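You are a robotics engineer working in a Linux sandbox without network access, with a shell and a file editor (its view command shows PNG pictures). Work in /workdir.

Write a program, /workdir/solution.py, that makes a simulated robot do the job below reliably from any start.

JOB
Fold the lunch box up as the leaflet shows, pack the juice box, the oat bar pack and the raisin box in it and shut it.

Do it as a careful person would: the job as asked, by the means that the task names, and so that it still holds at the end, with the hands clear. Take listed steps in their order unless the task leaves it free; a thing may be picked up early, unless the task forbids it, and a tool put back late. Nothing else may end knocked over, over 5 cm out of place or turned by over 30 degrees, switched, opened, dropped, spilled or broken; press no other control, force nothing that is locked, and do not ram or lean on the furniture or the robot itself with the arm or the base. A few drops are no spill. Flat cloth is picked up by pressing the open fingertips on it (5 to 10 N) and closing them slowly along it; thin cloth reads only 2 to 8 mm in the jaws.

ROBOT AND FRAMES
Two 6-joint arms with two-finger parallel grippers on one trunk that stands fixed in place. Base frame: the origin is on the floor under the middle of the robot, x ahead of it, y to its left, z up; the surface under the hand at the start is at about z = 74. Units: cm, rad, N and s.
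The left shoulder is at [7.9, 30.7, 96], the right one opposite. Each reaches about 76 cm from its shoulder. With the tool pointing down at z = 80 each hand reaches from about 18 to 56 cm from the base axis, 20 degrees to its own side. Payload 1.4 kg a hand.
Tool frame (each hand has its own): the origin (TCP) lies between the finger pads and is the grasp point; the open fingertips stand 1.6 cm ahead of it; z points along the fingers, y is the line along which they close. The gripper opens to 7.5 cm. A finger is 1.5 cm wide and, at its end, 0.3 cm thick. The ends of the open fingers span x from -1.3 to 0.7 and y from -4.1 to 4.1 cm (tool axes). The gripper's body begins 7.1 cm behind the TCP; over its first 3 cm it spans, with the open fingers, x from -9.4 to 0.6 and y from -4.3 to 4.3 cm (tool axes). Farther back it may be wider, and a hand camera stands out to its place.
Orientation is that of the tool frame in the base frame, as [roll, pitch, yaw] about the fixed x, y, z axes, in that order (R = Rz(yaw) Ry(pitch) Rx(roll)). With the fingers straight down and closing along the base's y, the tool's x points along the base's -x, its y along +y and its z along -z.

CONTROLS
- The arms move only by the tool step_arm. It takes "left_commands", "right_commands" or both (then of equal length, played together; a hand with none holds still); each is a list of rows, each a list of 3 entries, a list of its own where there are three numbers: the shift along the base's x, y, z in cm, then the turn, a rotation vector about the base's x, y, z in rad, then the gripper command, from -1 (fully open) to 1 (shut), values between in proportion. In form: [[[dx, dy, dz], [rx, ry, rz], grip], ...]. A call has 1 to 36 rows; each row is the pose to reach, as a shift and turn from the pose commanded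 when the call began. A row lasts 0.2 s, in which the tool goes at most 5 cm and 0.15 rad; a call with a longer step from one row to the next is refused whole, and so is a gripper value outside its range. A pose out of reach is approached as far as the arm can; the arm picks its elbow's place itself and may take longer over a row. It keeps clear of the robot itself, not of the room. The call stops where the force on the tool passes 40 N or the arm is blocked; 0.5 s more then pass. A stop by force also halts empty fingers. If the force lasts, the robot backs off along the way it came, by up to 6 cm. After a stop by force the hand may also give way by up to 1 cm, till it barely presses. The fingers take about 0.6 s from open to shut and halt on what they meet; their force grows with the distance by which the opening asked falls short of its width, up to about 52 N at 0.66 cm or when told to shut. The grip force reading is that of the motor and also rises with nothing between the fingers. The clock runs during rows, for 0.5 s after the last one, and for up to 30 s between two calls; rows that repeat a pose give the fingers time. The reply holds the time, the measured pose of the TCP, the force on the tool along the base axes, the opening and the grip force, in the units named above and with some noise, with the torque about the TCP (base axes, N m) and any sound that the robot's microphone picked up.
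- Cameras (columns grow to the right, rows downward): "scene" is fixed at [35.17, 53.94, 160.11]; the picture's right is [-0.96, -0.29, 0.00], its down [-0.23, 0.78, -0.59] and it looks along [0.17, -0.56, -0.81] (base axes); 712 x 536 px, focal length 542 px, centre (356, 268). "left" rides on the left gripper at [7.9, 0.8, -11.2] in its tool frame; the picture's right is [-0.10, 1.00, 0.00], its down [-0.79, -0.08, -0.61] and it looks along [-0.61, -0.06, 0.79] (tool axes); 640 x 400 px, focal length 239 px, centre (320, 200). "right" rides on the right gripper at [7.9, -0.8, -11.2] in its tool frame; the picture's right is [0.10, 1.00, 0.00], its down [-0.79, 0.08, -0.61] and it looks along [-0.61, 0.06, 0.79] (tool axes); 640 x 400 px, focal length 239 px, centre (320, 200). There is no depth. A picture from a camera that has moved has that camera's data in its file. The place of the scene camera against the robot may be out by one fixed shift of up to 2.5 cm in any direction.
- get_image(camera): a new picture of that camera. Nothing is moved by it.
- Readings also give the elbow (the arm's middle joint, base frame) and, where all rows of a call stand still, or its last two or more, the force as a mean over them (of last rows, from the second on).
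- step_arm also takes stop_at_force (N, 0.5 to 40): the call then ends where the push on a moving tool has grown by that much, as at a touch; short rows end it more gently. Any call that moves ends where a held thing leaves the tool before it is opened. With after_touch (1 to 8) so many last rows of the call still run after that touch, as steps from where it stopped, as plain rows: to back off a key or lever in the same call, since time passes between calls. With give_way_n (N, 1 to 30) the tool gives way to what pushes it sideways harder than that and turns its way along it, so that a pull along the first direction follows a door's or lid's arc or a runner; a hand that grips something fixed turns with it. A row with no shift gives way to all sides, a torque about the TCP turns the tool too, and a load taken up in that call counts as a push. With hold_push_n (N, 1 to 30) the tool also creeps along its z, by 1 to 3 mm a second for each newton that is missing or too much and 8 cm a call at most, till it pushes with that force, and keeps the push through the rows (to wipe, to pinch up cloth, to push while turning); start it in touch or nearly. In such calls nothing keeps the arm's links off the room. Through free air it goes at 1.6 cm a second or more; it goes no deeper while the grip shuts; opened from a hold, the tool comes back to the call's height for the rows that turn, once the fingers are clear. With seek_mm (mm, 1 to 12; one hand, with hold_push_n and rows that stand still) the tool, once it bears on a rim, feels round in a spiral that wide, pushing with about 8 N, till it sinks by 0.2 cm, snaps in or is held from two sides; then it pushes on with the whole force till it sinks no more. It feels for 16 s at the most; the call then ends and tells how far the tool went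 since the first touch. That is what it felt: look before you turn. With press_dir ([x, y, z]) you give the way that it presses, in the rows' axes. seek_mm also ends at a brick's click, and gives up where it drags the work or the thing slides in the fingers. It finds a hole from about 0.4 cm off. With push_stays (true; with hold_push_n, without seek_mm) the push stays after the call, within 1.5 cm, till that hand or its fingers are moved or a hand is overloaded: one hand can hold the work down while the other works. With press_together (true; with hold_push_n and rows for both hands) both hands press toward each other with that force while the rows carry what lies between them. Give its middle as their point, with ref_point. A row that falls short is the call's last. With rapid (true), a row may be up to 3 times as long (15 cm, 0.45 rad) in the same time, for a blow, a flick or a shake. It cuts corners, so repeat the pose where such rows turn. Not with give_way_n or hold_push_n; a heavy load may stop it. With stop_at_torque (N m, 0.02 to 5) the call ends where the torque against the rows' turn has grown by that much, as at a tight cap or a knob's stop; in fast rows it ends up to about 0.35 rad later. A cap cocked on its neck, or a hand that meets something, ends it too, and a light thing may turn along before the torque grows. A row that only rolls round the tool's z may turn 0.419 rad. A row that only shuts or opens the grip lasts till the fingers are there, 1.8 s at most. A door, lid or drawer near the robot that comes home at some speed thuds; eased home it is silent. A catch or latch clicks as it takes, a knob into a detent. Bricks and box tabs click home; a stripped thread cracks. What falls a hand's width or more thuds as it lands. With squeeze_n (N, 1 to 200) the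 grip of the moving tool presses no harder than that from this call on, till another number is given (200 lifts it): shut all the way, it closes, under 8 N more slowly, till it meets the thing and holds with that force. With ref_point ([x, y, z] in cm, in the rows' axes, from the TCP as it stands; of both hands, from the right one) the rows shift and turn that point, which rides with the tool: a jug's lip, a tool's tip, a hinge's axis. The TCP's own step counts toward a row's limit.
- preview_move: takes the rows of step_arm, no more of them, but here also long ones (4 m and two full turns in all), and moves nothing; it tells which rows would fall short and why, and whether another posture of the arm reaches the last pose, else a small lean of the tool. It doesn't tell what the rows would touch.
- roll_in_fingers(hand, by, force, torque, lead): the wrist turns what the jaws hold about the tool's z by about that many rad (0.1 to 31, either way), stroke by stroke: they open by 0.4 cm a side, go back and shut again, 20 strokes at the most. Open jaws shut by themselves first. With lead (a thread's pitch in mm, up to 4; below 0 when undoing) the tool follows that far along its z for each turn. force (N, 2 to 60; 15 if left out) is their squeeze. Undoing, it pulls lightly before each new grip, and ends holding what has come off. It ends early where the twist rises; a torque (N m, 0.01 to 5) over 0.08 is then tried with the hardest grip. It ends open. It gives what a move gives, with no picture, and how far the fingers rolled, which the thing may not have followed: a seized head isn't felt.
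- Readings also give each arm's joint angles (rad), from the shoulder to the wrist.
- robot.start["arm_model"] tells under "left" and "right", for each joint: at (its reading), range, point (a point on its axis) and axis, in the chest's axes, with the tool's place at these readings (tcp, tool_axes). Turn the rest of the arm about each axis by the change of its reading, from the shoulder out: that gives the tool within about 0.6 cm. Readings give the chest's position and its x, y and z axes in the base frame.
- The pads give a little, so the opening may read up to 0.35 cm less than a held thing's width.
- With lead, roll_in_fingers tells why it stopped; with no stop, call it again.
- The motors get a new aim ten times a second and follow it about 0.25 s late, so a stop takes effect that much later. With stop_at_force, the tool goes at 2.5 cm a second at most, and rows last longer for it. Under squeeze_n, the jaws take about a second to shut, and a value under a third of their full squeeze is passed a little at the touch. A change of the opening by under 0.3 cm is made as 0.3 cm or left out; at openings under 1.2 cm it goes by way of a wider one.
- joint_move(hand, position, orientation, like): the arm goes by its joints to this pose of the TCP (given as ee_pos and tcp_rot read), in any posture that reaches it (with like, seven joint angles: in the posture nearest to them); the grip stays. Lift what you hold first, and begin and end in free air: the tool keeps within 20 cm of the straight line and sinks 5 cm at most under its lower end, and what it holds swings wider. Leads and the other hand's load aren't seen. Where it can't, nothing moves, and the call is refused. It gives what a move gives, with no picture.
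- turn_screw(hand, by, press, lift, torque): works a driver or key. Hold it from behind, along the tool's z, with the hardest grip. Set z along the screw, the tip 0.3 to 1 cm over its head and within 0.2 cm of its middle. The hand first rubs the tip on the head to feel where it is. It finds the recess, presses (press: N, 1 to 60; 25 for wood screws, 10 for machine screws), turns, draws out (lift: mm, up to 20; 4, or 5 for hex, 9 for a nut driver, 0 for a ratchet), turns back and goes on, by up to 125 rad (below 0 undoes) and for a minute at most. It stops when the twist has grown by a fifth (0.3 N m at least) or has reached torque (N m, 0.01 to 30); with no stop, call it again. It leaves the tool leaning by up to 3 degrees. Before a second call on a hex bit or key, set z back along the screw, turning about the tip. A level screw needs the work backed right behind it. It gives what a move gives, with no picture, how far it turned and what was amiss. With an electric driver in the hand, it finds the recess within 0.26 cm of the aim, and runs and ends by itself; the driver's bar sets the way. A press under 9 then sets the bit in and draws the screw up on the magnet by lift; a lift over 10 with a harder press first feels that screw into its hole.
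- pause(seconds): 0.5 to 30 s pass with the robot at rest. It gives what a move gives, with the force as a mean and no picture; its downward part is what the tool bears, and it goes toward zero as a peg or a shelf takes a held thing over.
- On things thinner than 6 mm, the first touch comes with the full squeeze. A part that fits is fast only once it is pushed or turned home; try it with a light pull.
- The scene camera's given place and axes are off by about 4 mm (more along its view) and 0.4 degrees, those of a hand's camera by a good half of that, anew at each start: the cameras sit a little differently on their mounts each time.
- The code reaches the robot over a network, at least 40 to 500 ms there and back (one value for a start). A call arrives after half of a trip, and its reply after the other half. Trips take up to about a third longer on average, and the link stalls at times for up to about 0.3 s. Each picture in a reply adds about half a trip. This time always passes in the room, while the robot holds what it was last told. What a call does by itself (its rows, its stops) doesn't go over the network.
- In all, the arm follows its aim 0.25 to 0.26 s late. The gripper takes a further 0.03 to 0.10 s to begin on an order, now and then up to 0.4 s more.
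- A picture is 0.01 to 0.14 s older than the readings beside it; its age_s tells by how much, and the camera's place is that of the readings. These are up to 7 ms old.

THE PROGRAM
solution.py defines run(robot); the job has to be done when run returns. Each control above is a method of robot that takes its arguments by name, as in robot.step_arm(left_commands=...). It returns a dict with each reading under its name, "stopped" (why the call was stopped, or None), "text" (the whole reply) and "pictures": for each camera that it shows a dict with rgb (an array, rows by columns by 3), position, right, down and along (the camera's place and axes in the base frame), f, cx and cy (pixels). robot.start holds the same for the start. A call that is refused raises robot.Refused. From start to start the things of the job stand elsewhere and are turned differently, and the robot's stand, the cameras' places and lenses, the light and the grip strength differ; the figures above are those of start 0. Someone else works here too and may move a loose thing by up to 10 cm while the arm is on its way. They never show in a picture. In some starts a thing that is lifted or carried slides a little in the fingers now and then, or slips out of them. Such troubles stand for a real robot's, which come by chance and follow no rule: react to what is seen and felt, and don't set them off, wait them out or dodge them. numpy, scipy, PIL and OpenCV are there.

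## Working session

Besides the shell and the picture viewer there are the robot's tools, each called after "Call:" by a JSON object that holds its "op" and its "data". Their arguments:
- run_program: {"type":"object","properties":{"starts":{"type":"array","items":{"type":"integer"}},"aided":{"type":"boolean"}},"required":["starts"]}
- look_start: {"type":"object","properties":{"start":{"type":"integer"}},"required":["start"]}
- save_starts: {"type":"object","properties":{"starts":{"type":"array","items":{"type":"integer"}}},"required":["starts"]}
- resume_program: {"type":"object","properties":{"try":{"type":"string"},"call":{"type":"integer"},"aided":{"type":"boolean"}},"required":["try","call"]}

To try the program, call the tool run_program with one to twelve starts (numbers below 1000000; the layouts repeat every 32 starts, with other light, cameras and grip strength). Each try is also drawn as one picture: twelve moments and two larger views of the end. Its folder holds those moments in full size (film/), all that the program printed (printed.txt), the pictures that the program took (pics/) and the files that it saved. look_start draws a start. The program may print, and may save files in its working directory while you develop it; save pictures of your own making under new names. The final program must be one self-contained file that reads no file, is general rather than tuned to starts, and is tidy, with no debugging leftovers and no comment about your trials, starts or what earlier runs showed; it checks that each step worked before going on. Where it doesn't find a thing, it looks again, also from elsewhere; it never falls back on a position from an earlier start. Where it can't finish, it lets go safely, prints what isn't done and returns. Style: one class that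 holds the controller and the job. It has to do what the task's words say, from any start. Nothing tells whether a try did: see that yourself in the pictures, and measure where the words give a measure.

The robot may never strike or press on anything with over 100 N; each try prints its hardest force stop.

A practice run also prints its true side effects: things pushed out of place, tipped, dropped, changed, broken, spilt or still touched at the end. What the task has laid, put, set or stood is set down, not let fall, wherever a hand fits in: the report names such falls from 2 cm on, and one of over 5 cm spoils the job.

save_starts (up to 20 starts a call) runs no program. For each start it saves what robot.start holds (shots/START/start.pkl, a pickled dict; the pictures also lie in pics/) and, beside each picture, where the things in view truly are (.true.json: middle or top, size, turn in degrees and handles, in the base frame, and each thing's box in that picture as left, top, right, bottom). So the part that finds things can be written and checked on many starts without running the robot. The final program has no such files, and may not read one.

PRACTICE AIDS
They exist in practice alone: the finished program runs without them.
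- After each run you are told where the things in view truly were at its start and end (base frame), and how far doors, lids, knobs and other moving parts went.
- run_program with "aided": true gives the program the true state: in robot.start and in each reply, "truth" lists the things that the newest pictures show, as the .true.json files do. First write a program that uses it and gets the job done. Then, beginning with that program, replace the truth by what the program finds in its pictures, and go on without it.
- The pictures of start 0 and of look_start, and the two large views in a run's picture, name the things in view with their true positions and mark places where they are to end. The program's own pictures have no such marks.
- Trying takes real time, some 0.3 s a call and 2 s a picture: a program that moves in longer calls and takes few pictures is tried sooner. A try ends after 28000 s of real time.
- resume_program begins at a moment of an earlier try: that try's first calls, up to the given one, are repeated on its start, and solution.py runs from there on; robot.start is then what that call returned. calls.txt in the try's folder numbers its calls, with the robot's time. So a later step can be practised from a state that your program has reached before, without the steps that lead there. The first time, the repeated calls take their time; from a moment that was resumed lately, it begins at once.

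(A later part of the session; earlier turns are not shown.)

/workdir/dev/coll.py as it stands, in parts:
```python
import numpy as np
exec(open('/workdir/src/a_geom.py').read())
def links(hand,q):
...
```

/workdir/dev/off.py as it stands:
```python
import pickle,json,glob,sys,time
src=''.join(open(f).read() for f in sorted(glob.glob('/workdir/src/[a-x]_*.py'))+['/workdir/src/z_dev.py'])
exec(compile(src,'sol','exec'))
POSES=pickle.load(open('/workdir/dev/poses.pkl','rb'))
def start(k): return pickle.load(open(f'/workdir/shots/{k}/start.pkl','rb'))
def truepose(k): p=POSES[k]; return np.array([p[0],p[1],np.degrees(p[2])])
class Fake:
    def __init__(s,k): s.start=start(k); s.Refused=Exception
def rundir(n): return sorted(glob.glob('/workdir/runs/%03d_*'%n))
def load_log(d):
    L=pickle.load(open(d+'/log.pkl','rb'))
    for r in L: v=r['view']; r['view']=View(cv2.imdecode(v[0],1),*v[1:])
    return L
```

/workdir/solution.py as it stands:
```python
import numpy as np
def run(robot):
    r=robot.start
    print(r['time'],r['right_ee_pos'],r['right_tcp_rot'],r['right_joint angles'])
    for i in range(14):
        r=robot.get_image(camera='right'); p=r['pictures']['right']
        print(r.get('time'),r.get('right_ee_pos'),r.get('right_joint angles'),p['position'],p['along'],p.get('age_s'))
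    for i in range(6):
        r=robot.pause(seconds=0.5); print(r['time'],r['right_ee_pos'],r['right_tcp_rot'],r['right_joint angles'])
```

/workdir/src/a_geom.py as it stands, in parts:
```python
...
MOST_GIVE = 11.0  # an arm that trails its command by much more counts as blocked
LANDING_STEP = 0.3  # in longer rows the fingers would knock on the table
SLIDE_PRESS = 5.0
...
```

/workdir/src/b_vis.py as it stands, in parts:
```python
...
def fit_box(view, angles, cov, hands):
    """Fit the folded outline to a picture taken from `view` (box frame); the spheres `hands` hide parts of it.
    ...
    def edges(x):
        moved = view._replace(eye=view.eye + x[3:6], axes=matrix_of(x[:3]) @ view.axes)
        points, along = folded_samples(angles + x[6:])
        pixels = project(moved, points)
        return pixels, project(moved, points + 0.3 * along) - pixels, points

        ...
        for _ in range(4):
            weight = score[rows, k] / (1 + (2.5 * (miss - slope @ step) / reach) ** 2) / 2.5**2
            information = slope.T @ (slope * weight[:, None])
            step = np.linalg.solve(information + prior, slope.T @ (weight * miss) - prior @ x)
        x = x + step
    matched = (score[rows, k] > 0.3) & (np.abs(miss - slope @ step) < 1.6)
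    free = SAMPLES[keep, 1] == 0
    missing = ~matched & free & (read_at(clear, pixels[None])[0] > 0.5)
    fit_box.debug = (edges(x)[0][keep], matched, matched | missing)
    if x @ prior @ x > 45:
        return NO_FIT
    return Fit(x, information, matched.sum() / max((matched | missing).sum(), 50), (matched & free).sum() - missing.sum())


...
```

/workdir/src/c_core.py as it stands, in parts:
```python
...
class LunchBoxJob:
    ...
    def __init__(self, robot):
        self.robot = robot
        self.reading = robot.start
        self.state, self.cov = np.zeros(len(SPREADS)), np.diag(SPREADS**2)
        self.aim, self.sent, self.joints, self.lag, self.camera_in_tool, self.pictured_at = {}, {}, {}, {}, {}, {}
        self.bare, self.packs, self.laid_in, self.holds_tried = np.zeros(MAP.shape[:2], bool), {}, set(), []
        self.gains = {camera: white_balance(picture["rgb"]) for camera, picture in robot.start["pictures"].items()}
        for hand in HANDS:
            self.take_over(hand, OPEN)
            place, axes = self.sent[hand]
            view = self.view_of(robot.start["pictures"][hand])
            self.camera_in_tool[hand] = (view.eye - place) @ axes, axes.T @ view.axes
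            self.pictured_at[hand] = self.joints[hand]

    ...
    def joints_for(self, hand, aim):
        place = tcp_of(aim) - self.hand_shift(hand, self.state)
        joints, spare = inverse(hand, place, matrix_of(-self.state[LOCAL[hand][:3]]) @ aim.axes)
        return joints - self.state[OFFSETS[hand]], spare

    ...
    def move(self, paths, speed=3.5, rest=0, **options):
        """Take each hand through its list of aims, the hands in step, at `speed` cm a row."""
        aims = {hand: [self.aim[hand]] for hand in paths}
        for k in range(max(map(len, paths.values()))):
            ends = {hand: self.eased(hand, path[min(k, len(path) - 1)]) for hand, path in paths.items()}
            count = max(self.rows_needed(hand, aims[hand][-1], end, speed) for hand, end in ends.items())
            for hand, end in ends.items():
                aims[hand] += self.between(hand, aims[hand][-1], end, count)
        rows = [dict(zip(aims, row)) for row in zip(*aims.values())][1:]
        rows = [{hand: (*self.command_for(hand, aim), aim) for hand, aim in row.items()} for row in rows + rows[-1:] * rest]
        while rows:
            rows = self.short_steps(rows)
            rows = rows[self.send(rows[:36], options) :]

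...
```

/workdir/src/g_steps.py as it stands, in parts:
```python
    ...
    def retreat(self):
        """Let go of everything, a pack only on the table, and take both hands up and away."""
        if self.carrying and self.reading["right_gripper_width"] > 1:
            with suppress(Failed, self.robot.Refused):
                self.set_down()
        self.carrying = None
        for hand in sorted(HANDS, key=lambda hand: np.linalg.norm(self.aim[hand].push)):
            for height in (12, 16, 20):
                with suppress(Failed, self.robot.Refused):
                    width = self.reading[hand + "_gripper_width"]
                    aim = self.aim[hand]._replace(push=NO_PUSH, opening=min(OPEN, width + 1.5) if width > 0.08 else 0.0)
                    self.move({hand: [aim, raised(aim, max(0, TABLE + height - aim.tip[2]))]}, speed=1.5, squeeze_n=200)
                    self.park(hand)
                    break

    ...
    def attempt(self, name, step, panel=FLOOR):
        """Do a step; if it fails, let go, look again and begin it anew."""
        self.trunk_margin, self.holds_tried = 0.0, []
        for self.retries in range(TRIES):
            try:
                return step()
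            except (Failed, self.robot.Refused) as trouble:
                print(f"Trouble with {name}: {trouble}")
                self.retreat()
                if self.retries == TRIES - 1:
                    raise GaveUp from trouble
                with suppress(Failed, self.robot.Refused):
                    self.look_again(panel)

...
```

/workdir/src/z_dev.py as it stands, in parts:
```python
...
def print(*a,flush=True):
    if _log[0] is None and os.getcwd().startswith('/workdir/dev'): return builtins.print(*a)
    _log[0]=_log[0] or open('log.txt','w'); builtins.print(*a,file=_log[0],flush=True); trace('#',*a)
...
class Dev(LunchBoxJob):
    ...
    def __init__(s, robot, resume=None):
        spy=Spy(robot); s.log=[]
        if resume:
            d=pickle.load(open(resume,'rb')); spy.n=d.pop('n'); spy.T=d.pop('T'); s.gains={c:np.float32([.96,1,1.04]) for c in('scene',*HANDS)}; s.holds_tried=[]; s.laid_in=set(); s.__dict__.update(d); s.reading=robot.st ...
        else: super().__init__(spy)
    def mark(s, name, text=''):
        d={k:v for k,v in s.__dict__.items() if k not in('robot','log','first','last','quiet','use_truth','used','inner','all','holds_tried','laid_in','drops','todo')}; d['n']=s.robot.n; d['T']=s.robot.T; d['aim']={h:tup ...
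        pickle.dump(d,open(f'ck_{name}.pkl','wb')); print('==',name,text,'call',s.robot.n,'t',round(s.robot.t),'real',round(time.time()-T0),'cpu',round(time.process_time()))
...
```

```bash
cd /workdir && python3 - <<'EOF'
p='src/c_core.py'; s=open(p).read()
s=s.replace('''        rows = [dict(zip(aims, row)) for row in zip(*aims.values())][1:]
''','''        rows = [dict(zip(aims, row)) for row in zip(*aims.values())][1:]
        if len(rows) > 8 and any(self.joints_for(hand, aim)[1] < 4 and not aim.push.any() for hand, aim in rows[-1].items()):
            rest += SETTLING_ROWS
''')
open(p,'w').write(s)
p='src/a_geom.py'; s=open(p).read()
s=s.replace('''LANDING_STEP = 0.3''','''SETTLING_ROWS = 8  # after a long move, a nearly stretched arm takes this long to come to where it is read
LANDING_STEP = 0.3''')
open(p,'w').write(s)
EOF
sed -n 200,545p src/e_fold.py
```

```text
        return self.within_reach(hand, Aim(self.at(*self.swing(panel, along, radius, angle, 0.1)), box @ axes, opening, box @ push, offset))

    def stroke(self, hand, aim, length, force, arc, speed):
        """Press the pad on a panel's edge, raise it along `arc` and take it off; tells whether the edge stayed on the pad."""
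        self.move({hand: [raised(aim(length + 1), 1)]})
        try:
            self.move({hand: [aim(length + 1, 0, 0, EDGE_PRESS), aim(length - 0.3, 0, 0, EDGE_PRESS), aim(length - 0.3, 0, force, EDGE_PRESS)]}, speed=0.6)
        except Failed:  # the fingertip sticks to the table
            self.move({hand: [aim(length - 0.3, 0, force, EDGE_PRESS / 3)]}, speed=0.6)
        self.move({hand: [aim(length - 0.3, *step) for step in [(0, force, 0)] + arc]}, speed=speed)
        overshoot = (self.where(hand, self.aim[hand].offset)[0] - self.aim[hand].tip) @ (aim(0).tip - aim(1).tip)
        self.move({hand: [aim(length - 0.3, arc[-1][0]), raised(aim(length + 1.5, 20), 1)]}, speed=1.5)
        return overshoot < 0

    def see_if_lifted(self, hand, panel, count=2):
        """Measure a panel that may be near any of its first `count` stances."""
        panels, stances = STANCES[panel]
        if not any(self.decide({camera: self.picture(camera)}, panels, stances[:count]) for camera in (hand, OTHER[hand])):
            raise Failed("the box was lost from sight")

    def catch_edge(self, fold):
        """Lift a flat panel by the friction of a finger pad on its edge; the gap that this leaves gives a second stroke its hold."""
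        aim = partial(self.edge_aim, "left", fold.panel, fold.catch_at, fold.posture)
        self.travel("left", raised(aim(fold.length + 1), 5), rest=2)
        self.see("left")
        for force in (7.5, 8.5, 7, 9.5, 8):
            self.stroke("left", aim, fold.length, force, [(angle, force, 0) for angle in (12, 24, 36)], 0.25)
            self.stroke("left", aim, fold.length, force, [(angle, force - max(0, angle - 30) / 8, -min(angle / 10, 2)) for angle in (12, 24, 36, 48, 60)], 0.4)
            self.move({"left": [raised(aim(fold.length + 1), 6)]}, rest=2)
            self.loosen(0.4, 1)
            self.see_if_lifted("left", fold.panel)
            if self.angles[fold.panel] > 15:
                return
        raise Failed("a panel's edge could not be lifted")

    def carry_aim(self, fold, radius, angle, drop=0.0, force=0.0):
        """An aim for the shut fingers, with their side against a panel."""
        outward, a = np.append(PANELS[fold.panel].outward, 0), np.radians(angle)
        spot = self.swing(fold.panel, fold.carry_at, radius, angle, drop) + 0.35 * max(0, np.sin(a + np.pi / 4)) * outward
        return self.pose("left", spot, *fold.posture, push=force * (np.cos(a) * UP - np.sin(a) * outward))

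    def folded(self, panel, *angles):
        return [np.where(np.arange(len(PANELS)) == panel, angle, self.angles) for angle in angles]

    def plan_fold(self, fold):
        work = [self.edge_aim("left", fold.panel, fold.catch_at, fold.posture, fold.length, *step) for step in ((0, 0), (0, 9), (36, 9), (60, 5))]
        work += [raised(work[0], 6)] + [self.carry_aim(fold, fold.length - 1.7, angle, 0, 2.2) for angle in (30, 60, 100, fold.farthest)]
        return self.best_hold("right", fold.holds, (*3 * PANELS[fold.panel].outward, -18), work, self.folded(fold.panel, 90, fold.farthest - 8))

    def fold_up(self, fold):
        """Raise a panel with the left hand while the right holds the card down."""
        self.bring(fold.place, *(self.swing(fold.panel, fold.catch_at, fold.length + beyond, 0) for beyond in (0, 3.5)))
        self.hold_down("right", *self.plan_fold(fold))
        if self.angles[fold.panel] < 15:
            self.catch_edge(fold)
        self.crease(fold, fold.farthest, fold.wait)
        if self.angles[fold.panel] < fold.least:
            self.crease(fold, fold.farthest + 10, 20)
        self.release("right")
        if self.angles[fold.panel] < fold.least - 6:
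            raise Failed("a panel does not stay up")

    def crease(self, fold, angle, wait):
        """Carry a panel that stands off the table `angle` degrees round its hinge, hold it there and let it spring back."""
        aim, length = partial(self.carry_aim, fold), fold.length
        start = self.angles[fold.panel] - np.interp(self.angles[fold.panel], (30, 90), (0, 35))
        outside = aim(length + 1, start, 1.3)
        self.travel("left", raised(outside, 5), 7)
        self.move({"left": [outside]})
        arc = [aim(length - 0.7, a, 1.1, 1.5) if a < 80 else aim(length - 1.7, a, 0, 2.2) for a in np.linspace(start, angle, int((angle - start) / 10))]
        self.move({"left": arc + [aim(length - 1.7, angle, 0, fold.force)]}, speed=0.7)
        self.wait(wait)
        rest = 0.55 * angle
        clear = aim(length + 1, rest - 28)
        self.move({"left": [aim(length - 1.7, a) for a in np.linspace(angle, rest - 15, 5)] + [clear, raised(clear, 5)]}, speed=1.5, rest=2)
        self.expect(CREASES[fold.panel], rest, 10)
        self.expect(CREASES[[ear for ear in EAR.values() if PANELS[ear].parent == fold.panel]], -10, 4)  # the table bends a side's ears back
        self.loosen(0.3, 1)
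        self.see("left")

    # ------------------------------------------------------------ ears

    def ear_aim(self, s, t, angle, opening=0.0, stands=None):
        """An aim with the left fingers turned to `angle`, astride the top of an ear that `stands` at this or another angle."""
        ear = EAR[s, t]
        axes = turn(2, np.radians(self.state[BOX[2]])) @ panel_frames(self.folded(ear, angle)[0])[0][ear]
        x, z = axes @ (0, s * t, 0), axes @ (-s, 0, 0)
        turns, shifts = panel_frames(self.folded(ear, angle if stands is None else stands)[0])
        spot = turns[ear] @ (s * 12.7, t * (10.6 + 0.4 * s), 0) + shifts[ear]
        return self.within_reach("left", Aim(self.at(*spot), np.c_[x, np.cross(z, x), z], opening))

    def first_twist(self, s, t):
        """The least angle from which the left hand can turn an ear."""
        for angle in max(8, self.angles[EAR[s, t]]) + np.arange(0, 25, 6):
            with suppress(Failed):
                self.ear_aim(s, t, angle - 4, stands=self.angles[EAR[s, t]] - 4)
                return angle
        raise Failed("the left hand cannot reach an ear")

    def fold_ear(self, s, t):
        """Turn an ear in with the left hand while the right holds the card down."""
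        self.bring(FOR_SIDES)
        work = [self.ear_aim(s, t, angle, 2) for angle in (self.first_twist(s, t), 50, 100, 160)]
        self.hold_down("right", *self.best_hold("right", list(product((-5, 0, 5), (-10, -17))), (0, 0, -14), work + [raised(work[0], 5)], [self.angles]))
        self.twist_ear(s, t, 162 + 4 * t, 2)
        if self.angles[EAR[s, t]] < 80:
            self.twist_ear(s, t, 170, 15)
        self.release("right")
        if self.angles[EAR[s, t]] < 74:
            raise Failed("an ear does not stay in")

    def twist_ear(self, s, t, farthest, wait):
        """Grip an ear and twist it so far round its hinge that it springs back to a right angle."""
        ear, aim = EAR[s, t], partial(self.ear_aim, s, t)
        start = self.first_twist(s, t)
        self.travel("left", raised(aim(start, 4.5), 5), rest=2)
        self.see("left")
        astride = aim(start, 4.5, self.angles[ear])
        self.move({"left": [raised(astride, 3), astride, aim(start)]}, speed=1.5, rest=2)
        self.move({"left": [aim(angle) for angle in np.linspace(start, farthest, 12)]}, speed=1)
        self.wait(wait)
        self.move({"left": [aim(angle) for angle in np.linspace(farthest, 90, 6)] + [aim(90, 2.5), raised(aim(90, 2.5), 6)]}, speed=1.5, rest=2)
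        self.expect(CREASES[ear], 88, 8)
        self.cov[CREASES[SIDE[s]], CREASES[SIDE[s]]] += 2**2
        self.loosen(0.2, 1)
        self.see("left")

    # ------------------------------------------------------------ the front wall

    def wall_aim(self, v, w, opening=0.0, inward=0.0, up=0.0):
        """An aim for the right hand's leading finger behind the inner wall."""
        return self.pose("right", (-6, v, w), 0, 90, 45, opening, np.array([0, inward, up]))._replace(offset=opening / 2 * ACROSS)

    def front_angles(self, front, roll):
        angles = self.angles.copy()
        angles[[FRONT, RIM, INNER]] = front, roll / 4, 3 * roll / 4
        return angles

    def roll_aim(self, front, roll, outer, force):
        """An aim for the right hand with one finger on the inner wall and the other at `outer` (v, w)."""
        turns, shifts = panel_frames(self.front_angles(front, roll))
        inner = turns[INNER] @ (-6, -17.6, -0.1) + shifts[INNER]
        span = inner[1:] - outer
        aim = self.pose("right", inner, 0, 90, np.degrees(np.arctan2(span[1], span[0])), np.linalg.norm(span), force * turns[INNER][:, 2])
        return aim._replace(offset=aim.opening / 2 * ACROSS)

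    def insist(self, hand, aims, most):
        """Go through `aims`, pushing harder, with up to `most` N, wherever the tip trails."""
        extra = NO_PUSH
        for aim in aims:
            for _ in range(4):
                push = aim.push + extra
                push = push * min(1, most / np.linalg.norm(push))
                self.move({hand: [aim._replace(push=push)]}, speed=0.8)
                miss = aim.tip - self.where(hand, aim.offset)[0]
                extra = push - aim.push + 1.2 * miss
                if np.linalg.norm(miss) < 0.5 or np.linalg.norm(aim.push + extra) > most + 1:
                    break

    def plan_front(self):
        work = [self.edge_aim("right", INNER, 0, (0, 0, 0), 6, 52, 11), self.wall_aim(-6.5, 7.8, 6, 1.5)] + [self.roll_aim(*step) for step in ROLL[:3]]
        sweep = [self.front_angles(90, roll) for roll in (30, 60, 90)]
        return self.best_hold("left", list(product((-3, -1, 1), (1.5, 2.5))), (0, -3, -20), work, sweep)

    @property
    def latched(self):
        return "click" in self.sounds

    def fold_front(self):
        """Raise the front wall, roll the inner wall over the ears and press its tabs home."""
        if self.latched:
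            return
        if self.angles[FRONT] > 75 and self.angles[RIM] + self.angles[INNER] > 150:
            self.park("left")
            self.travel("right", raised(self.seat_aim(2, 6), 9), rest=2)
            self.move({"right": [raised(self.seat_aim(2, 6), 2)]}, speed=1.5)
        else:
            self.roll_front()
        self.seat_tabs()

    def roll_front(self):
        self.bring(FOR_FRONT, slack=3 if self.angles[FRONT] > 20 else 1)
        self.hold_down("left", *self.plan_front())
        if self.angles[[FRONT, RIM, INNER]] @ (2, 1, 1) < 16:
            self.catch_front()
        self.raise_front()
        self.insist("right", [self.roll_aim(*step) for step in ROLL[:3]], 8)
        self.let_go(["left"], 14)
        self.park("left")
        self.insist("right", [self.roll_aim(*step) for step in ROLL[3:]], 6)

    def catch_front(self):
        """Lift the inner wall's edge in ever longer strokes: each leaves a gap that gives the next a better hold."""
        stroke = partial(self.stroke, "right", aim := partial(self.edge_aim, "right", INNER, 0, (0, 0, 0)), 6.13)
        self.travel("right", raised(aim(7.1), 5), rest=2)
        self.see("right")
        for force in (7, 6, 8, 7, 9):
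            stroke(5, [(10, 5, 0), (20, 5.5, 0)], 0.25)
            stroke(force - 1.5, [(12, force - 1.5, 0), (26, force - 1, 0), (40, force, 0), (55, force, 0)], 0.25)
            held = stroke(force - 1, [(angle, force - 1 - max(0, angle - 45) / 12, -min(angle / 30, 1.5)) for angle in (15, 30, 45, 60, 78)], 0.4)
            if held:
                break
        self.move({"right": [raised(aim(7.8), 6), raised(aim(14), 7)]}, speed=2, rest=2)
        self.loosen(0.4, 1)
        self.see_if_lifted("right", FRONT)
        if not held or self.angles[[FRONT, RIM, INNER]] @ (2, 1, 1) < 8:
            raise Failed("the front wall's edge could not be lifted")

    def raise_front(self):
        """Get a finger under the inner wall's edge and push it up till the front wall stands at the ears."""
        turns, shifts = panel_frames(self.angles)
        _, v, w = turns[INNER] @ (0, -19.52, 0) + shifts[INNER]
        v, w = min(v, -15.5), np.clip(w - 1.6, 0.1, 3)
        outside = self.wall_aim(v - 1.5, w)
        self.move({"right": self.route("right", outside, 6) + [self.wall_aim(v + 0.8, w, 0, 0.7)]}, speed=2)
        self.expect(CREASES[[FRONT, RIM, INNER]], (40, 15, 50), (15, 10, 25))
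        self.move({"right": [self.wall_aim(*step) for step in ((-15.5, 4.5, 0, 0.8, 1.2), (-13, 6.3, 3, 1.2, 1.2), (-10.5, 7.4, 6, 1.5, 0.7), (-6.5, 7.8, 6, 1.5, 0))]}, speed=0.8)

    def seat_aim(self, tilt, opening=0.0, force=0.0):
        """An aim with the right hand astride the rolled wall: low on it when upright, with the palm on the rim at a tilt of 22 degrees."""
        aim = self.pose("right", (-6, -6.4, 0.8 + tilt / 15), 0, 180, tilt, opening, -force * UP)
        palm = np.array([-8, 0, -8.0])
        return aim._replace(tip=aim.tip + aim.axes @ palm, offset=palm)

    def seat_tabs(self):
        """Pinch the walls hard, which drags the tabs over their slots, then lightly, and press on the rim till they click."""
        for force in (23, 28, 32):
            self.move({"right": [self.seat_aim(2, 3.2)]}, speed=1, rest=2, squeeze_n=200)
            self.move({"right": [self.seat_aim(2)]}, rest=6)
            self.move({"right": [self.seat_aim(2)]}, rest=3, squeeze_n=3)
            self.move({"right": [self.seat_aim(22), self.seat_aim(22, 0, force)]}, speed=0.7, rest=4)
            self.move({"right": [self.seat_aim(22)]}, speed=1.5)
            if self.latched:
                break
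        self.move({"right": [self.seat_aim(22, 3), raised(self.seat_aim(22, 3), 9)]}, speed=1.5, rest=2, squeeze_n=200)
        self.loosen(0.6, 1.5)
        if not self.latched:
            raise Failed("the inner wall's tabs did not click")
        self.expect(CREASES[LATCHED], 90, 1)
        self.see("right")

    # ------------------------------------------------------------ the back wall and the lid

    def lid_frame(self, back, lid, flap=0.0):
        angles = self.angles.copy()
        angles[[BACK, LID, FLAP]] = back, lid, flap
        return panel_frames(angles)

    @property
    def lid_angle(self):
        """The lid's angle from flat on the table (0) to shut (180)."""
        return self.angles[BACK] + self.angles[LID]

    def wing_grip(self, back, lid, opening, force=0.0):
        """An aim with the left hand astride the near wing; it turns with the lid and pushes towards the back wall's hinge."""
        turns, shifts = self.lid_frame(back, lid)
        spot = turns[WING[-1]] @ (-11.2, 20.3, 0) + shifts[WING[-1]]
        return self.pose("left", spot, -90, 90, np.interp(back + lid, (0, 50), (-45, -6)), opening, -force * turns[BACK][:, 1])

    def lid_aim(self, back, lid, radius, force=0.0):
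        """An aim for the left fingertips on the outside of the lid, `radius` from its hinge."""
        turns, shifts = self.lid_frame(back, lid)
        spot = turns[LID] @ (-1, 12.91 + radius, -0.3) + shifts[LID]
        return self.pose("left", spot, 0, -90, np.interp(back + lid, (60, 150), (55, 20)), 0, force * turns[LID][:, 2])

    def lift_lid(self):
        """Lift the lid by a wing, so that it stays far enough off the table for a finger."""
        start = self.angles[[BACK, LID]]
        astride = partial(self.wing_grip, *start)
        self.travel("left", raised(astride(4), 6), rest=2)
        self.see("left")
        self.move({"left": [raised(astride(4), 4), astride(4), astride(0)]}, speed=1.5, rest=8, squeeze_n=5)
        self.move({"left": [self.wing_grip(*step, 0, 1.5) for step in np.linspace(start, (52, 8), 7)[1:]]}, speed=1, rest=10)
        free = self.wing_grip(18, 2, 3)
        self.move({"left": [self.wing_grip(32, 4, 0), free._replace(opening=0), free, raised(free, 8)]}, speed=1.5, squeeze_n=200)
        self.expect(CREASES[[BACK, LID]], (16, 0), (8, 8))
        self.travel("left", self.lookout("left", self.at(-2, 18), 17), 17, rest=3)
        self.see_if_lifted("left", BACK, 3)
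        if self.lid_angle < 8:
            raise Failed("the lid could not be lifted")

    def raise_back(self):
        """Holding the box by its front wall, stand the back wall up."""
        self.bring(FOR_LID)
        self.park("left")
        self.take_wall()
        self.move({"right": [self.wall_grip(0)._replace(push=-4 * UP)]})
        if self.lid_angle < 8:
            self.lift_lid()
        back, lid = max(3, self.angles[BACK] - 6), self.angles[LID]
        outside = self.lid_aim(back, lid, 15)
        self.move({"left": [raised(outside, 12), outside, self.lid_aim(back, lid, 11.5)]}, speed=2)
        self.move({"left": [self.lid_aim(b, b / 6, np.interp(b, (45, 90), (11.5, 5)), 1.5) for b in (30, 45, 60, 75, 90)]}, speed=1)
        self.wait(15)
        self.move({"left": [self.lid_aim(b, 10, 6) for b in (75, 60, 45, 33)] + [self.lid_aim(33, 5, 15), raised(self.lid_aim(33, 5, 16), 6)]}, speed=1.5)
        self.expect(CREASES[[BACK, LID]], (42, 4), (9, 4))
        self.leave_wall()
        self.park(*HANDS)
        if not self.inspect(BACK) or self.lid_angle < 25:
            raise Failed("the back wall did not come up")

    def brace_aim(self, v, w=4.5):
        return self.pose("right", (-2, v, w), 0, 90, 45)

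    def flap_aim(self, lid, flap, force=0.0):
        """An aim for the right fingertips on the outside of the flap, with the back wall upright."""
        turns, shifts = self.lid_frame(90, lid, flap)
        return self.pose("right", turns[FLAP] @ (-1, np.interp(lid, (64, 75), (29, 28.4)), -0.25) + shifts[FLAP], 0, 90, 45, 0, force * turns[FLAP][:, 2])

    def tuck_flap(self):
        """Swing the lid down while the right hand steers its flap in behind the front wall."""
        back, lid, flap = self.angles[[BACK, LID, FLAP]]
        outside = self.lid_aim(back - 12, lid, 16)
        self.move({"left": self.route("left", outside, outside.tip[2] + 5 - TABLE) + [self.lid_aim(back - 10, lid, 9)]}, speed=2.5)
        self.expect(CREASES[[BACK, LID]], (55, 30), (15, 25))
        self.move({"left": [self.lid_aim(*step, 1.5) for step in ((60, 10, 8), (75, 15, 7), (90, 20, 6), (90, 35, 6), (90, 48, 6))]}, speed=1)
        self.move({"right": [self.brace_aim(-12, 5), self.brace_aim(-12, 15), self.flap_aim(48, flap - 25)]}, speed=2)
        steps = (48, flap), (48, 85), (50, 100), (54, 112), (64, 112), (75, 108)
        self.move({"left": [self.lid_aim(90, lid, 6, 1.5) for lid, _ in steps], "right": [self.flap_aim(*step, 2) for step in steps]}, speed=0.5, rest=2)
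        self.move({"right": [self.flap_aim(75, 60), self.brace_aim(-9), self.brace_aim(-7.2)]}, speed=1.5)

    def shut_lid(self):
        """Shut the lid with the left hand while the right one backs the front wall."""
        if self.lid_angle < 25:
            self.raise_back()
        self.bring(FOR_LID)
        self.park("left")
        self.travel("right", self.brace_aim(-10, 12), 12, rest=2)
        self.see("right")
        self.move({"right": [self.brace_aim(-9), self.brace_aim(-7.1)]}, speed=1.5)
        if self.lid_angle < 155:
            self.tuck_flap()
        else:
            self.travel("left", self.lid_aim(90, 60, 8), 14)
        self.move({"left": [self.lid_aim(90, 80, 8, 2), self.lid_aim(90, 90, 10, 3), self.lid_aim(90, 90, 10, 7)]}, speed=0.7)
        self.wait(15)
        if self.where("left")[0][2] < self.aim["left"].tip[2] - 1.5:
            raise Failed("the lid is not under the fingers")
        self.move({"right": [self.brace_aim(-10), self.brace_aim(-11, 14)]}, speed=2)
        self.let_go(["left"], 14)
        self.park(*HANDS)
        self.loosen(0.5, 1.5)
        if not self.inspect(BACK) or self.lid_angle < 174:
            raise Failed("the lid does not stay shut")
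```

```bash
cd /workdir && grep -n -B12 -A12 "^121 " runs/102_start491/trace.txt | grep -E "^[0-9]+[-:][0-9]+ |stopped" | cut -c1-200; grep -n -A8 "== 3" runs/102_start491/log.txt | cut -c1-200
```

```text
33:== 3 the near side call 98 t 312 real 466 cpu 44
34- look 100 l 95/104 box [ 38.2  16.  -13.2] (38.0 16.1 -13.0 t0) 
35- look 106 l 106/110 box [ 39.7  14.8 -14.6] (39.4 15.0 -14.0 t0) 
36- look 107 r 242/273 box [ 39.7  14.8 -14.4] (39.4 15.0 -14.0 t0) 
37-   pin room 2.6
38- look 110 r 172/188 box [ 39.7  14.7 -14.4] (39.4 15.0 -14.0 t0) 
39- look 115 l 130/158 box [ 39.7  14.7 -14.3] (39.4 15.0 -14.0 t0) 
40-  slip 7.5 36
41-   ! 121 {'stopped': 'stopped in row 12 (right hand): the force on the tool passed its limit at 40 N (the readings are from after the stop)
```

```bash
cd /workdir && awk '/^112 /,/^130 /' runs/102_start491/trace.txt | grep -v -E "^(left|right)_(tcp|grasp|wrist_t|elbow)|chest|allow" | cut -c1-200; sed -n 41,50p runs/102_start491/log.txt | cut -c1-200
```

```text
112 353 press r 6 aim [-0.  -1.   0.2] push [0. 0. 0.] err [-0.1  0.1  0.2] F [-0.2, -1.3, 1.5] w 0.0
113 355 press r 4 aim [-0.  -1.   0.2] push [ -2.9   0.7 -18. ] err [-0.5 -0.1 -0.3] F [2.7, 0.4, 14.9] w 0.0
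114 360 catch_edge l 18 aim [-15.8  -0.    4.9] push [0. 0. 0.] err [-0. -0.  0.] F [0.1, -0.7, 0.7] w 7.47
#  look 115 l 130/158 box [ 39.7  14.7 -14.3] (39.4 15.0 -14.0 t0) 
116 365 stroke l 8 aim [-15.8  -0.    0.9] push [0. 0. 0.] err [-0.1 -0.1 -0.1] F [0.9, 0.5, 0.1] w 7.47
117 368 stroke l 12 aim [-14.5  -0.   -0.1] push [ 7.3 -1.9 -3. ] err [0.2 0.1 0. ] F [-4.3, 2.2, 2.2] w 7.5
118 373 stroke l 19 aim [-13.4  -0.    3.4] push [ 5.9 -1.5 -4.4] err [ 5.3 -1.2  0.8] F [-0.3, 0.0, -0.6] w 7.47
119 375 stroke l 4 aim [-15.8   0.    3.5] push [0. 0. 0.] err [ 0.1 -0.1  0.1] F [1.3, -0.4, -0.6] w 7.47
#   slip 7.5 36
120 378 stroke l 9 aim [-15.8  -0.    0.9] push [0. 0. 0.] err [-0.1 -0.   0. ] F [-0.4, 0.6, 1.0] w 7.47
time: 381.3
left_ee_pos: [28.38, 17.86, 75.72]
left_wrist_force: [1.1, 0.2, 0.6]
left_gripper_width: 7.47
left_joint angles: [0.356, 0.298, 0.0, 2.525, 0.248, 1.62, 1.655]
right_ee_pos: [38.88, 13.65, 76.82]
right_wrist_force: [1.6, 0.7, -0.2]
right_gripper_width: 0.0
right_joint angles: [0.754, 0.976, 0.0, 1.443, 0.098, 1.1, 0.475]
stops so far: 1, the hardest at 40 N
stopped in row 12 (right hand): the force on the tool passed its limit at 40 N (the readings are from after the stop); the commanded pose is now the measured one
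#    ! 121 {'stopped': 'stopped in row 12 (right hand): the force on the tool passed its limit at 40 N (the readings are from after the stop)
122 383 stroke r 4 aim [-0.  -0.9  0.2] push [ -2.9   0.7 -18. ] err [-0.3 -0.3 -0.4] F [0.8, -1.8, 15.5] w 0.0
122 383 stroke l 12 aim [-11.3   0.2   0.2] push [0. 0. 0.] err [ 0.2 -0.1  0. ] F [1.0, -0.8, 0.8] w 7.47
123 385 stroke l 5 aim [-14.5  -0.   -0.1] push [ 7.3 -1.9 -1. ] err [ 0.7  0.1 -0. ] F [-8.0, 3.8, 4.8] w 7.5
124 390 stroke l 18 aim [-11.6  -0.    5. ] push [ 1.8 -0.5 -1.2] err [ 1.1 -0.1 -0.1] F [-2.1, -1.3, -0.1] w 4.77
125 392 stroke l 4 aim [-15.8   0.    3.5] push [0. 0. 0.] err [ 1.  -0.1  0.1] F [1.0, 0.5, 0.0] w 7.47
#   slip 7.5 60
126 393 catch_edge l 3 aim [-15.8  -0.    5.9] push [0. 0. 0.] err [ 0.9 -0.1  0. ] F [-0.3, 1.0, -0.7] w 7.47
#  decide 127 True [ 40.2  14.6 -14.6] (39.9 14.9 -14.0) S-=31(30.7)
128 400 crease l 6 aim [-15.2  -1.5   7.3] push [0. 0. 0.] err [ 0.8 -0.2  0. ] F [1.1, -0.2, -0.2] w 0.0
129 401 crease l 2 aim [-15.2  -1.5   2.3] push [0. 0. 0.] err [ 0.9 -0.1  0.1] F [-0.1, 0.9, 2.1] w 0.0
130 408 crease l 27 aim [-4.6 -1.5  2.1] push [ 2.3 -0.6 -4.4] err [ 0.7 -0.1  0.6] F [-2.9, 2.4, 7.5] w 0.0
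   ! 121 {'stopped': 'stopped in row 12 (right hand): the force on the tool passed its limit at 40 N (the readings are from after the stop)
  slip 7.5 60
 decide 127 True [ 40.2  14.6 -14.6] (39.9 14.9 -14.0) S-=31(30.7)
 look 133 l 117/148 box [ 40.3  14.9 -14.9] (39.9 14.9 -14.0 t0) S-=94(92) Ef-=-10(-24) Eb-=-10(-24)
== 4 an ear call 136 t 443 real 678 cpu 65
 look 138 l 91/99 box [ 40.2  14.8 -14.7] (39.8 14.8 -14.0 t0) Eb-=-10(-24)
 look 144 l 109/115 box [ 38.2  15.9 -15.4] (37.9 15.7 -15.0 t0) Eb-=-10(-24)
 look 145 r 241/319 box [ 38.2  15.7 -15.2] (37.9 15.7 -15.0 t0) Ef-=-9(-24)
   pin room 2.8
 look 148 r 177/217 box [ 38.2  15.6 -15.3] (37.9 15.7 -15.0 t0) Eb-=-10(-24)
```

```bash
cd /workdir && python3 - <<'EOF'
p='src/b_vis.py'; s=open(p).read()
s=s.replace("    fit_box.debug = (edges(x)[0][keep], matched, matched | missing)\n","")
open(p,'w').write(s)
p='src/c_core.py'; s=open(p).read()
s=s.replace("        self.reading = robot.start\n","        self.reading = robot.start\n        self.troubles = Failed, robot.Refused, ValueError\n",1)
open(p,'w').write(s)
p='src/g_steps.py'; s=open(p).read()
s=s.replace("suppress(Failed, self.robot.Refused)","suppress(*self.troubles)").replace("except (Failed, self.robot.Refused) as","except self.troubles as")
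open(p,'w').write(s)
p='dev/off.py'; s=open(p).read()
s=s.replace("exec(compile(src","src=src.replace('    if x @ prior @ x > 45:','    fit_box.debug = (edges(x)[0][keep], matched, matched | missing)\\n    if x @ prior @ x > 45:')\nexec(compile(src")
open(p,'w').write(s)
EOF
cat > mk <<'EOF'
#!/bin/bash
# mk name: solution.py = src parts + dev hooks + dev/name.py ; mk final: without hooks
cd /workdir
if [ "$1" = final ]; then cat src/[a-y]_*.py > solution.py; else cat src/[a-x]_*.py src/z_dev.py dev/$1.py | sed 's/^    if x @ prior @ x > 45:/    fit_box.debug = (edges(x)[0][keep], matched, matched | missing)\n&/' > solution.py; fi
python3 -m py_compile solution.py
EOF
sed -i "s/s.gains={c:np.float32/s.troubles=(Failed,robot.Refused); s.gains={c:np.float32/; s/if k not in('robot','log'/if k not in('troubles','robot','log'/" src/z_dev.py
./mk final; wc solution.py; python3 -c "import black" ; python3 -c "import yapf"; python3 -c "import autopep8"; which ruff
python3 - <<'EOF'
import ast,re,collections
s=open('/workdir/solution.py').read(); t=ast.parse(s)
names=collections.Counter(re.findall(r'[A-Za-z_]\w*',s))
defs=set()
for n in ast.walk(t):
    if isinstance(n,(ast.FunctionDef,ast.ClassDef)): defs.add(n.name)
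    if isinstance(n,ast.Name) and isinstance(n.ctx,ast.Store): defs.add(n.id)
    if isinstance(n,ast.alias): defs.add(n.asname or n.name)
    if isinstance(n,ast.Attribute) and isinstance(n.ctx,ast.Store): defs.add(n.attr)
print([d for d in defs if names[d]<2])
for f in ast.walk(t):
    if isinstance(f,ast.FunctionDef):
        st={n.id for n in ast.walk(f) if isinstance(n,ast.Name) and isinstance(n.ctx,ast.Store)}|{a.arg for a in f.args.args}
        ld={n.id for n in ast.walk(f) if isinstance(n,ast.Name) and isinstance(n.ctx,ast.Load)}
        u=st-ld-{'_','self'}
        if u: print(f.name,u)
L=[len(l) for l in s.splitlines()]
print({k:sum(l>k for l in L) for k in (100,120,130,140,160)})
EOF
grep -n "#" solution.py | cut -c1-190
```

```text
 1824 11887 96828 solution.py
['__init__']
{100: 248, 120: 102, 130: 57, 140: 35, 160: 5}
25:# ---------------------------------------------------------------- arms
31:STIFFNESS = np.array([8000, 8000, 8000, 1000, 1000, 1000])  # N cm / rad
35:TIP = np.array([-0.1, 0.0, 1.6])  # the end of the fingers in the tool frame
37:MOST_GIVE = 11.0  # an arm that trails its command by much more counts as blocked
38:SETTLING_ROWS = 8  # after a long move, a nearly stretched arm takes this long to come to where it is read
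39:LANDING_STEP = 0.3  # in longer rows the fingers would knock on the table
41:EDGE_PRESS = 3.0  # keeps a fingertip down on the table while it meets an edge
43:HOLDING_REACH = 56.1  # farther from its shoulder, a hand that holds the card down leans so much that its body meets the table
47:# Where the tip is to be, the tool's axes, the opening asked for and the force that the tip exerts.
48:# The tip is the point of the hand that lies at `offset` (tool frame) from the middle of the fingers' ends.
50:ACROSS = np.array([0.0, 1.0, 0.0])  # the line along which the fingers close
149:# The gripper as spheres (x, y, z, radius in the tool frame); a finger's y counts from its pad.
192:# ---------------------------------------------------------------- the blank
223:LATCHED = [FRONT, RIM, INNER, EAR[-1, -1], EAR[1, -1], *SIDE.values()]  # the panels that the tabs hold square
225:# Angles near which a panel's creases may be found after work on it, well done or not.
234:MIDDLE = 5.5  # v of the middle of the flat blank
236:# Where the box is laid for each part of the work, so that both hands have room: x, y, the turn and the least distance from the table's edge.
238:NEAREST_BRINK = 25.0  # beside a table's edge with a smaller x, the hand has no room between card and trunk
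240:# How the left hand raises a panel: its length, where along the hinge it is caught and carried, the hand's facing and
241:# lean, the spots for the other hand, how far, hard and long it is bent, the least angle at rest, and the box's place.
249:# Rolling the inner wall over: the front wall's angle, the roll, the outer finger's place (v, w) and the push.
279:    samples += [[FLOOR, 0, s * u, -6.25, 1, 0, 0, 0] for s in (-1, 1) for u in np.arange(3.2, 6.4, 0.4)]  # the tabs' slots
317:# ---------------------------------------------------------------- the snacks
319:# A pack's length, width and height, a test for its colour, and where in the box it is lowered and then left (u, v).
326:PACKS_ROW = -30.0  # the y at which packs wait during the folding
348:# ---------------------------------------------------------------- pictures
350:# A picture with its camera's place, axes (right, down, along), focal length and centre.
418:# The fitted unknowns with their information matrix, the share of the edge points that
419:# were found in the picture, and by how many those found on free edges outnumber the missing.
449:    for sigma in (7, 5, 4, 3, 2):  # coarse: sample the unknowns on ever sharper edge maps
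463:    for reach in (5, 4, 3, 2.5, 2, 2):  # fine: robust least squares on the nearest edges
494:# A pack's place (x, y, the bearing along which to grip it and the height of its middle),
495:# and by how many cm its outline misses that of its colour in the picture.
519:    alone = scale * (with_label - reach).max() < 2.2  # nothing but table round it
557:# ---------------------------------------------------------------- the filter's state
567:BOX = add_state(2.0, 2.0, 4.0)  # x, y and the turn in degrees
568:CREASES = add_state(*[0.3] * len(PANELS))  # degrees
569:OFFSETS = {h: add_state(*np.radians([0.5, 0.7, 0.7, 3.5, 1.5, 2.5])) for h in HANDS}  # true joints less their readings
571:LOCAL = {h: add_state(0.007, 0.007, 0.007, 0.15, 0.15, 0.15) for h in HANDS}  # what holds only near one posture
572:MOUNT = {h: add_state(0.004, 0.004, 0.004, 0.2, 0.2, 0.2) for h in HANDS}  # a camera's turn and shift
608:    # ------------------------------------------------------------ moving
732:        if stopped and idle:  # a stop also ends the other hand's push
751:    # ------------------------------------------------------------ the box's frame
807:    # ------------------------------------------------------------ looking
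934:    # ------------------------------------------------------------ getting ready
1029:    # ------------------------------------------------------------ holding and sliding the card
1211:    # ------------------------------------------------------------ sides, wings and flap
1235:        except Failed:  # the fingertip sticks to the table
1304:        self.expect(CREASES[[ear for ear in EAR.values() if PANELS[ear].parent == fold.panel]], -10, 4)  # the table bends a side's ears back
1308:    # ------------------------------------------------------------ ears
1355:    # ------------------------------------------------------------ the front wall
1469:    # ------------------------------------------------------------ the back wall and the lid
1572:    # ------------------------------------------------------------ the packs
1751:    # ------------------------------------------------------------ the jobTraceback (most recent call last):
  File "<string>", line 1, in <module>
    import black
ModuleNotFoundError: No module named 'black'
Traceback (most recent call last):
  File "<string>", line 1, in <module>
    import yapf
ModuleNotFoundError: No module named 'yapf'
Traceback (most recent call last):
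  File "<string>", line 1, in <module>
    import autopep8
ModuleNotFoundError: No module named 'autopep8'
which: no ruff in (/usr/local/sbin:/usr/local/bin:/usr/sbin:/usr/bin:/sbin:/bin)
```

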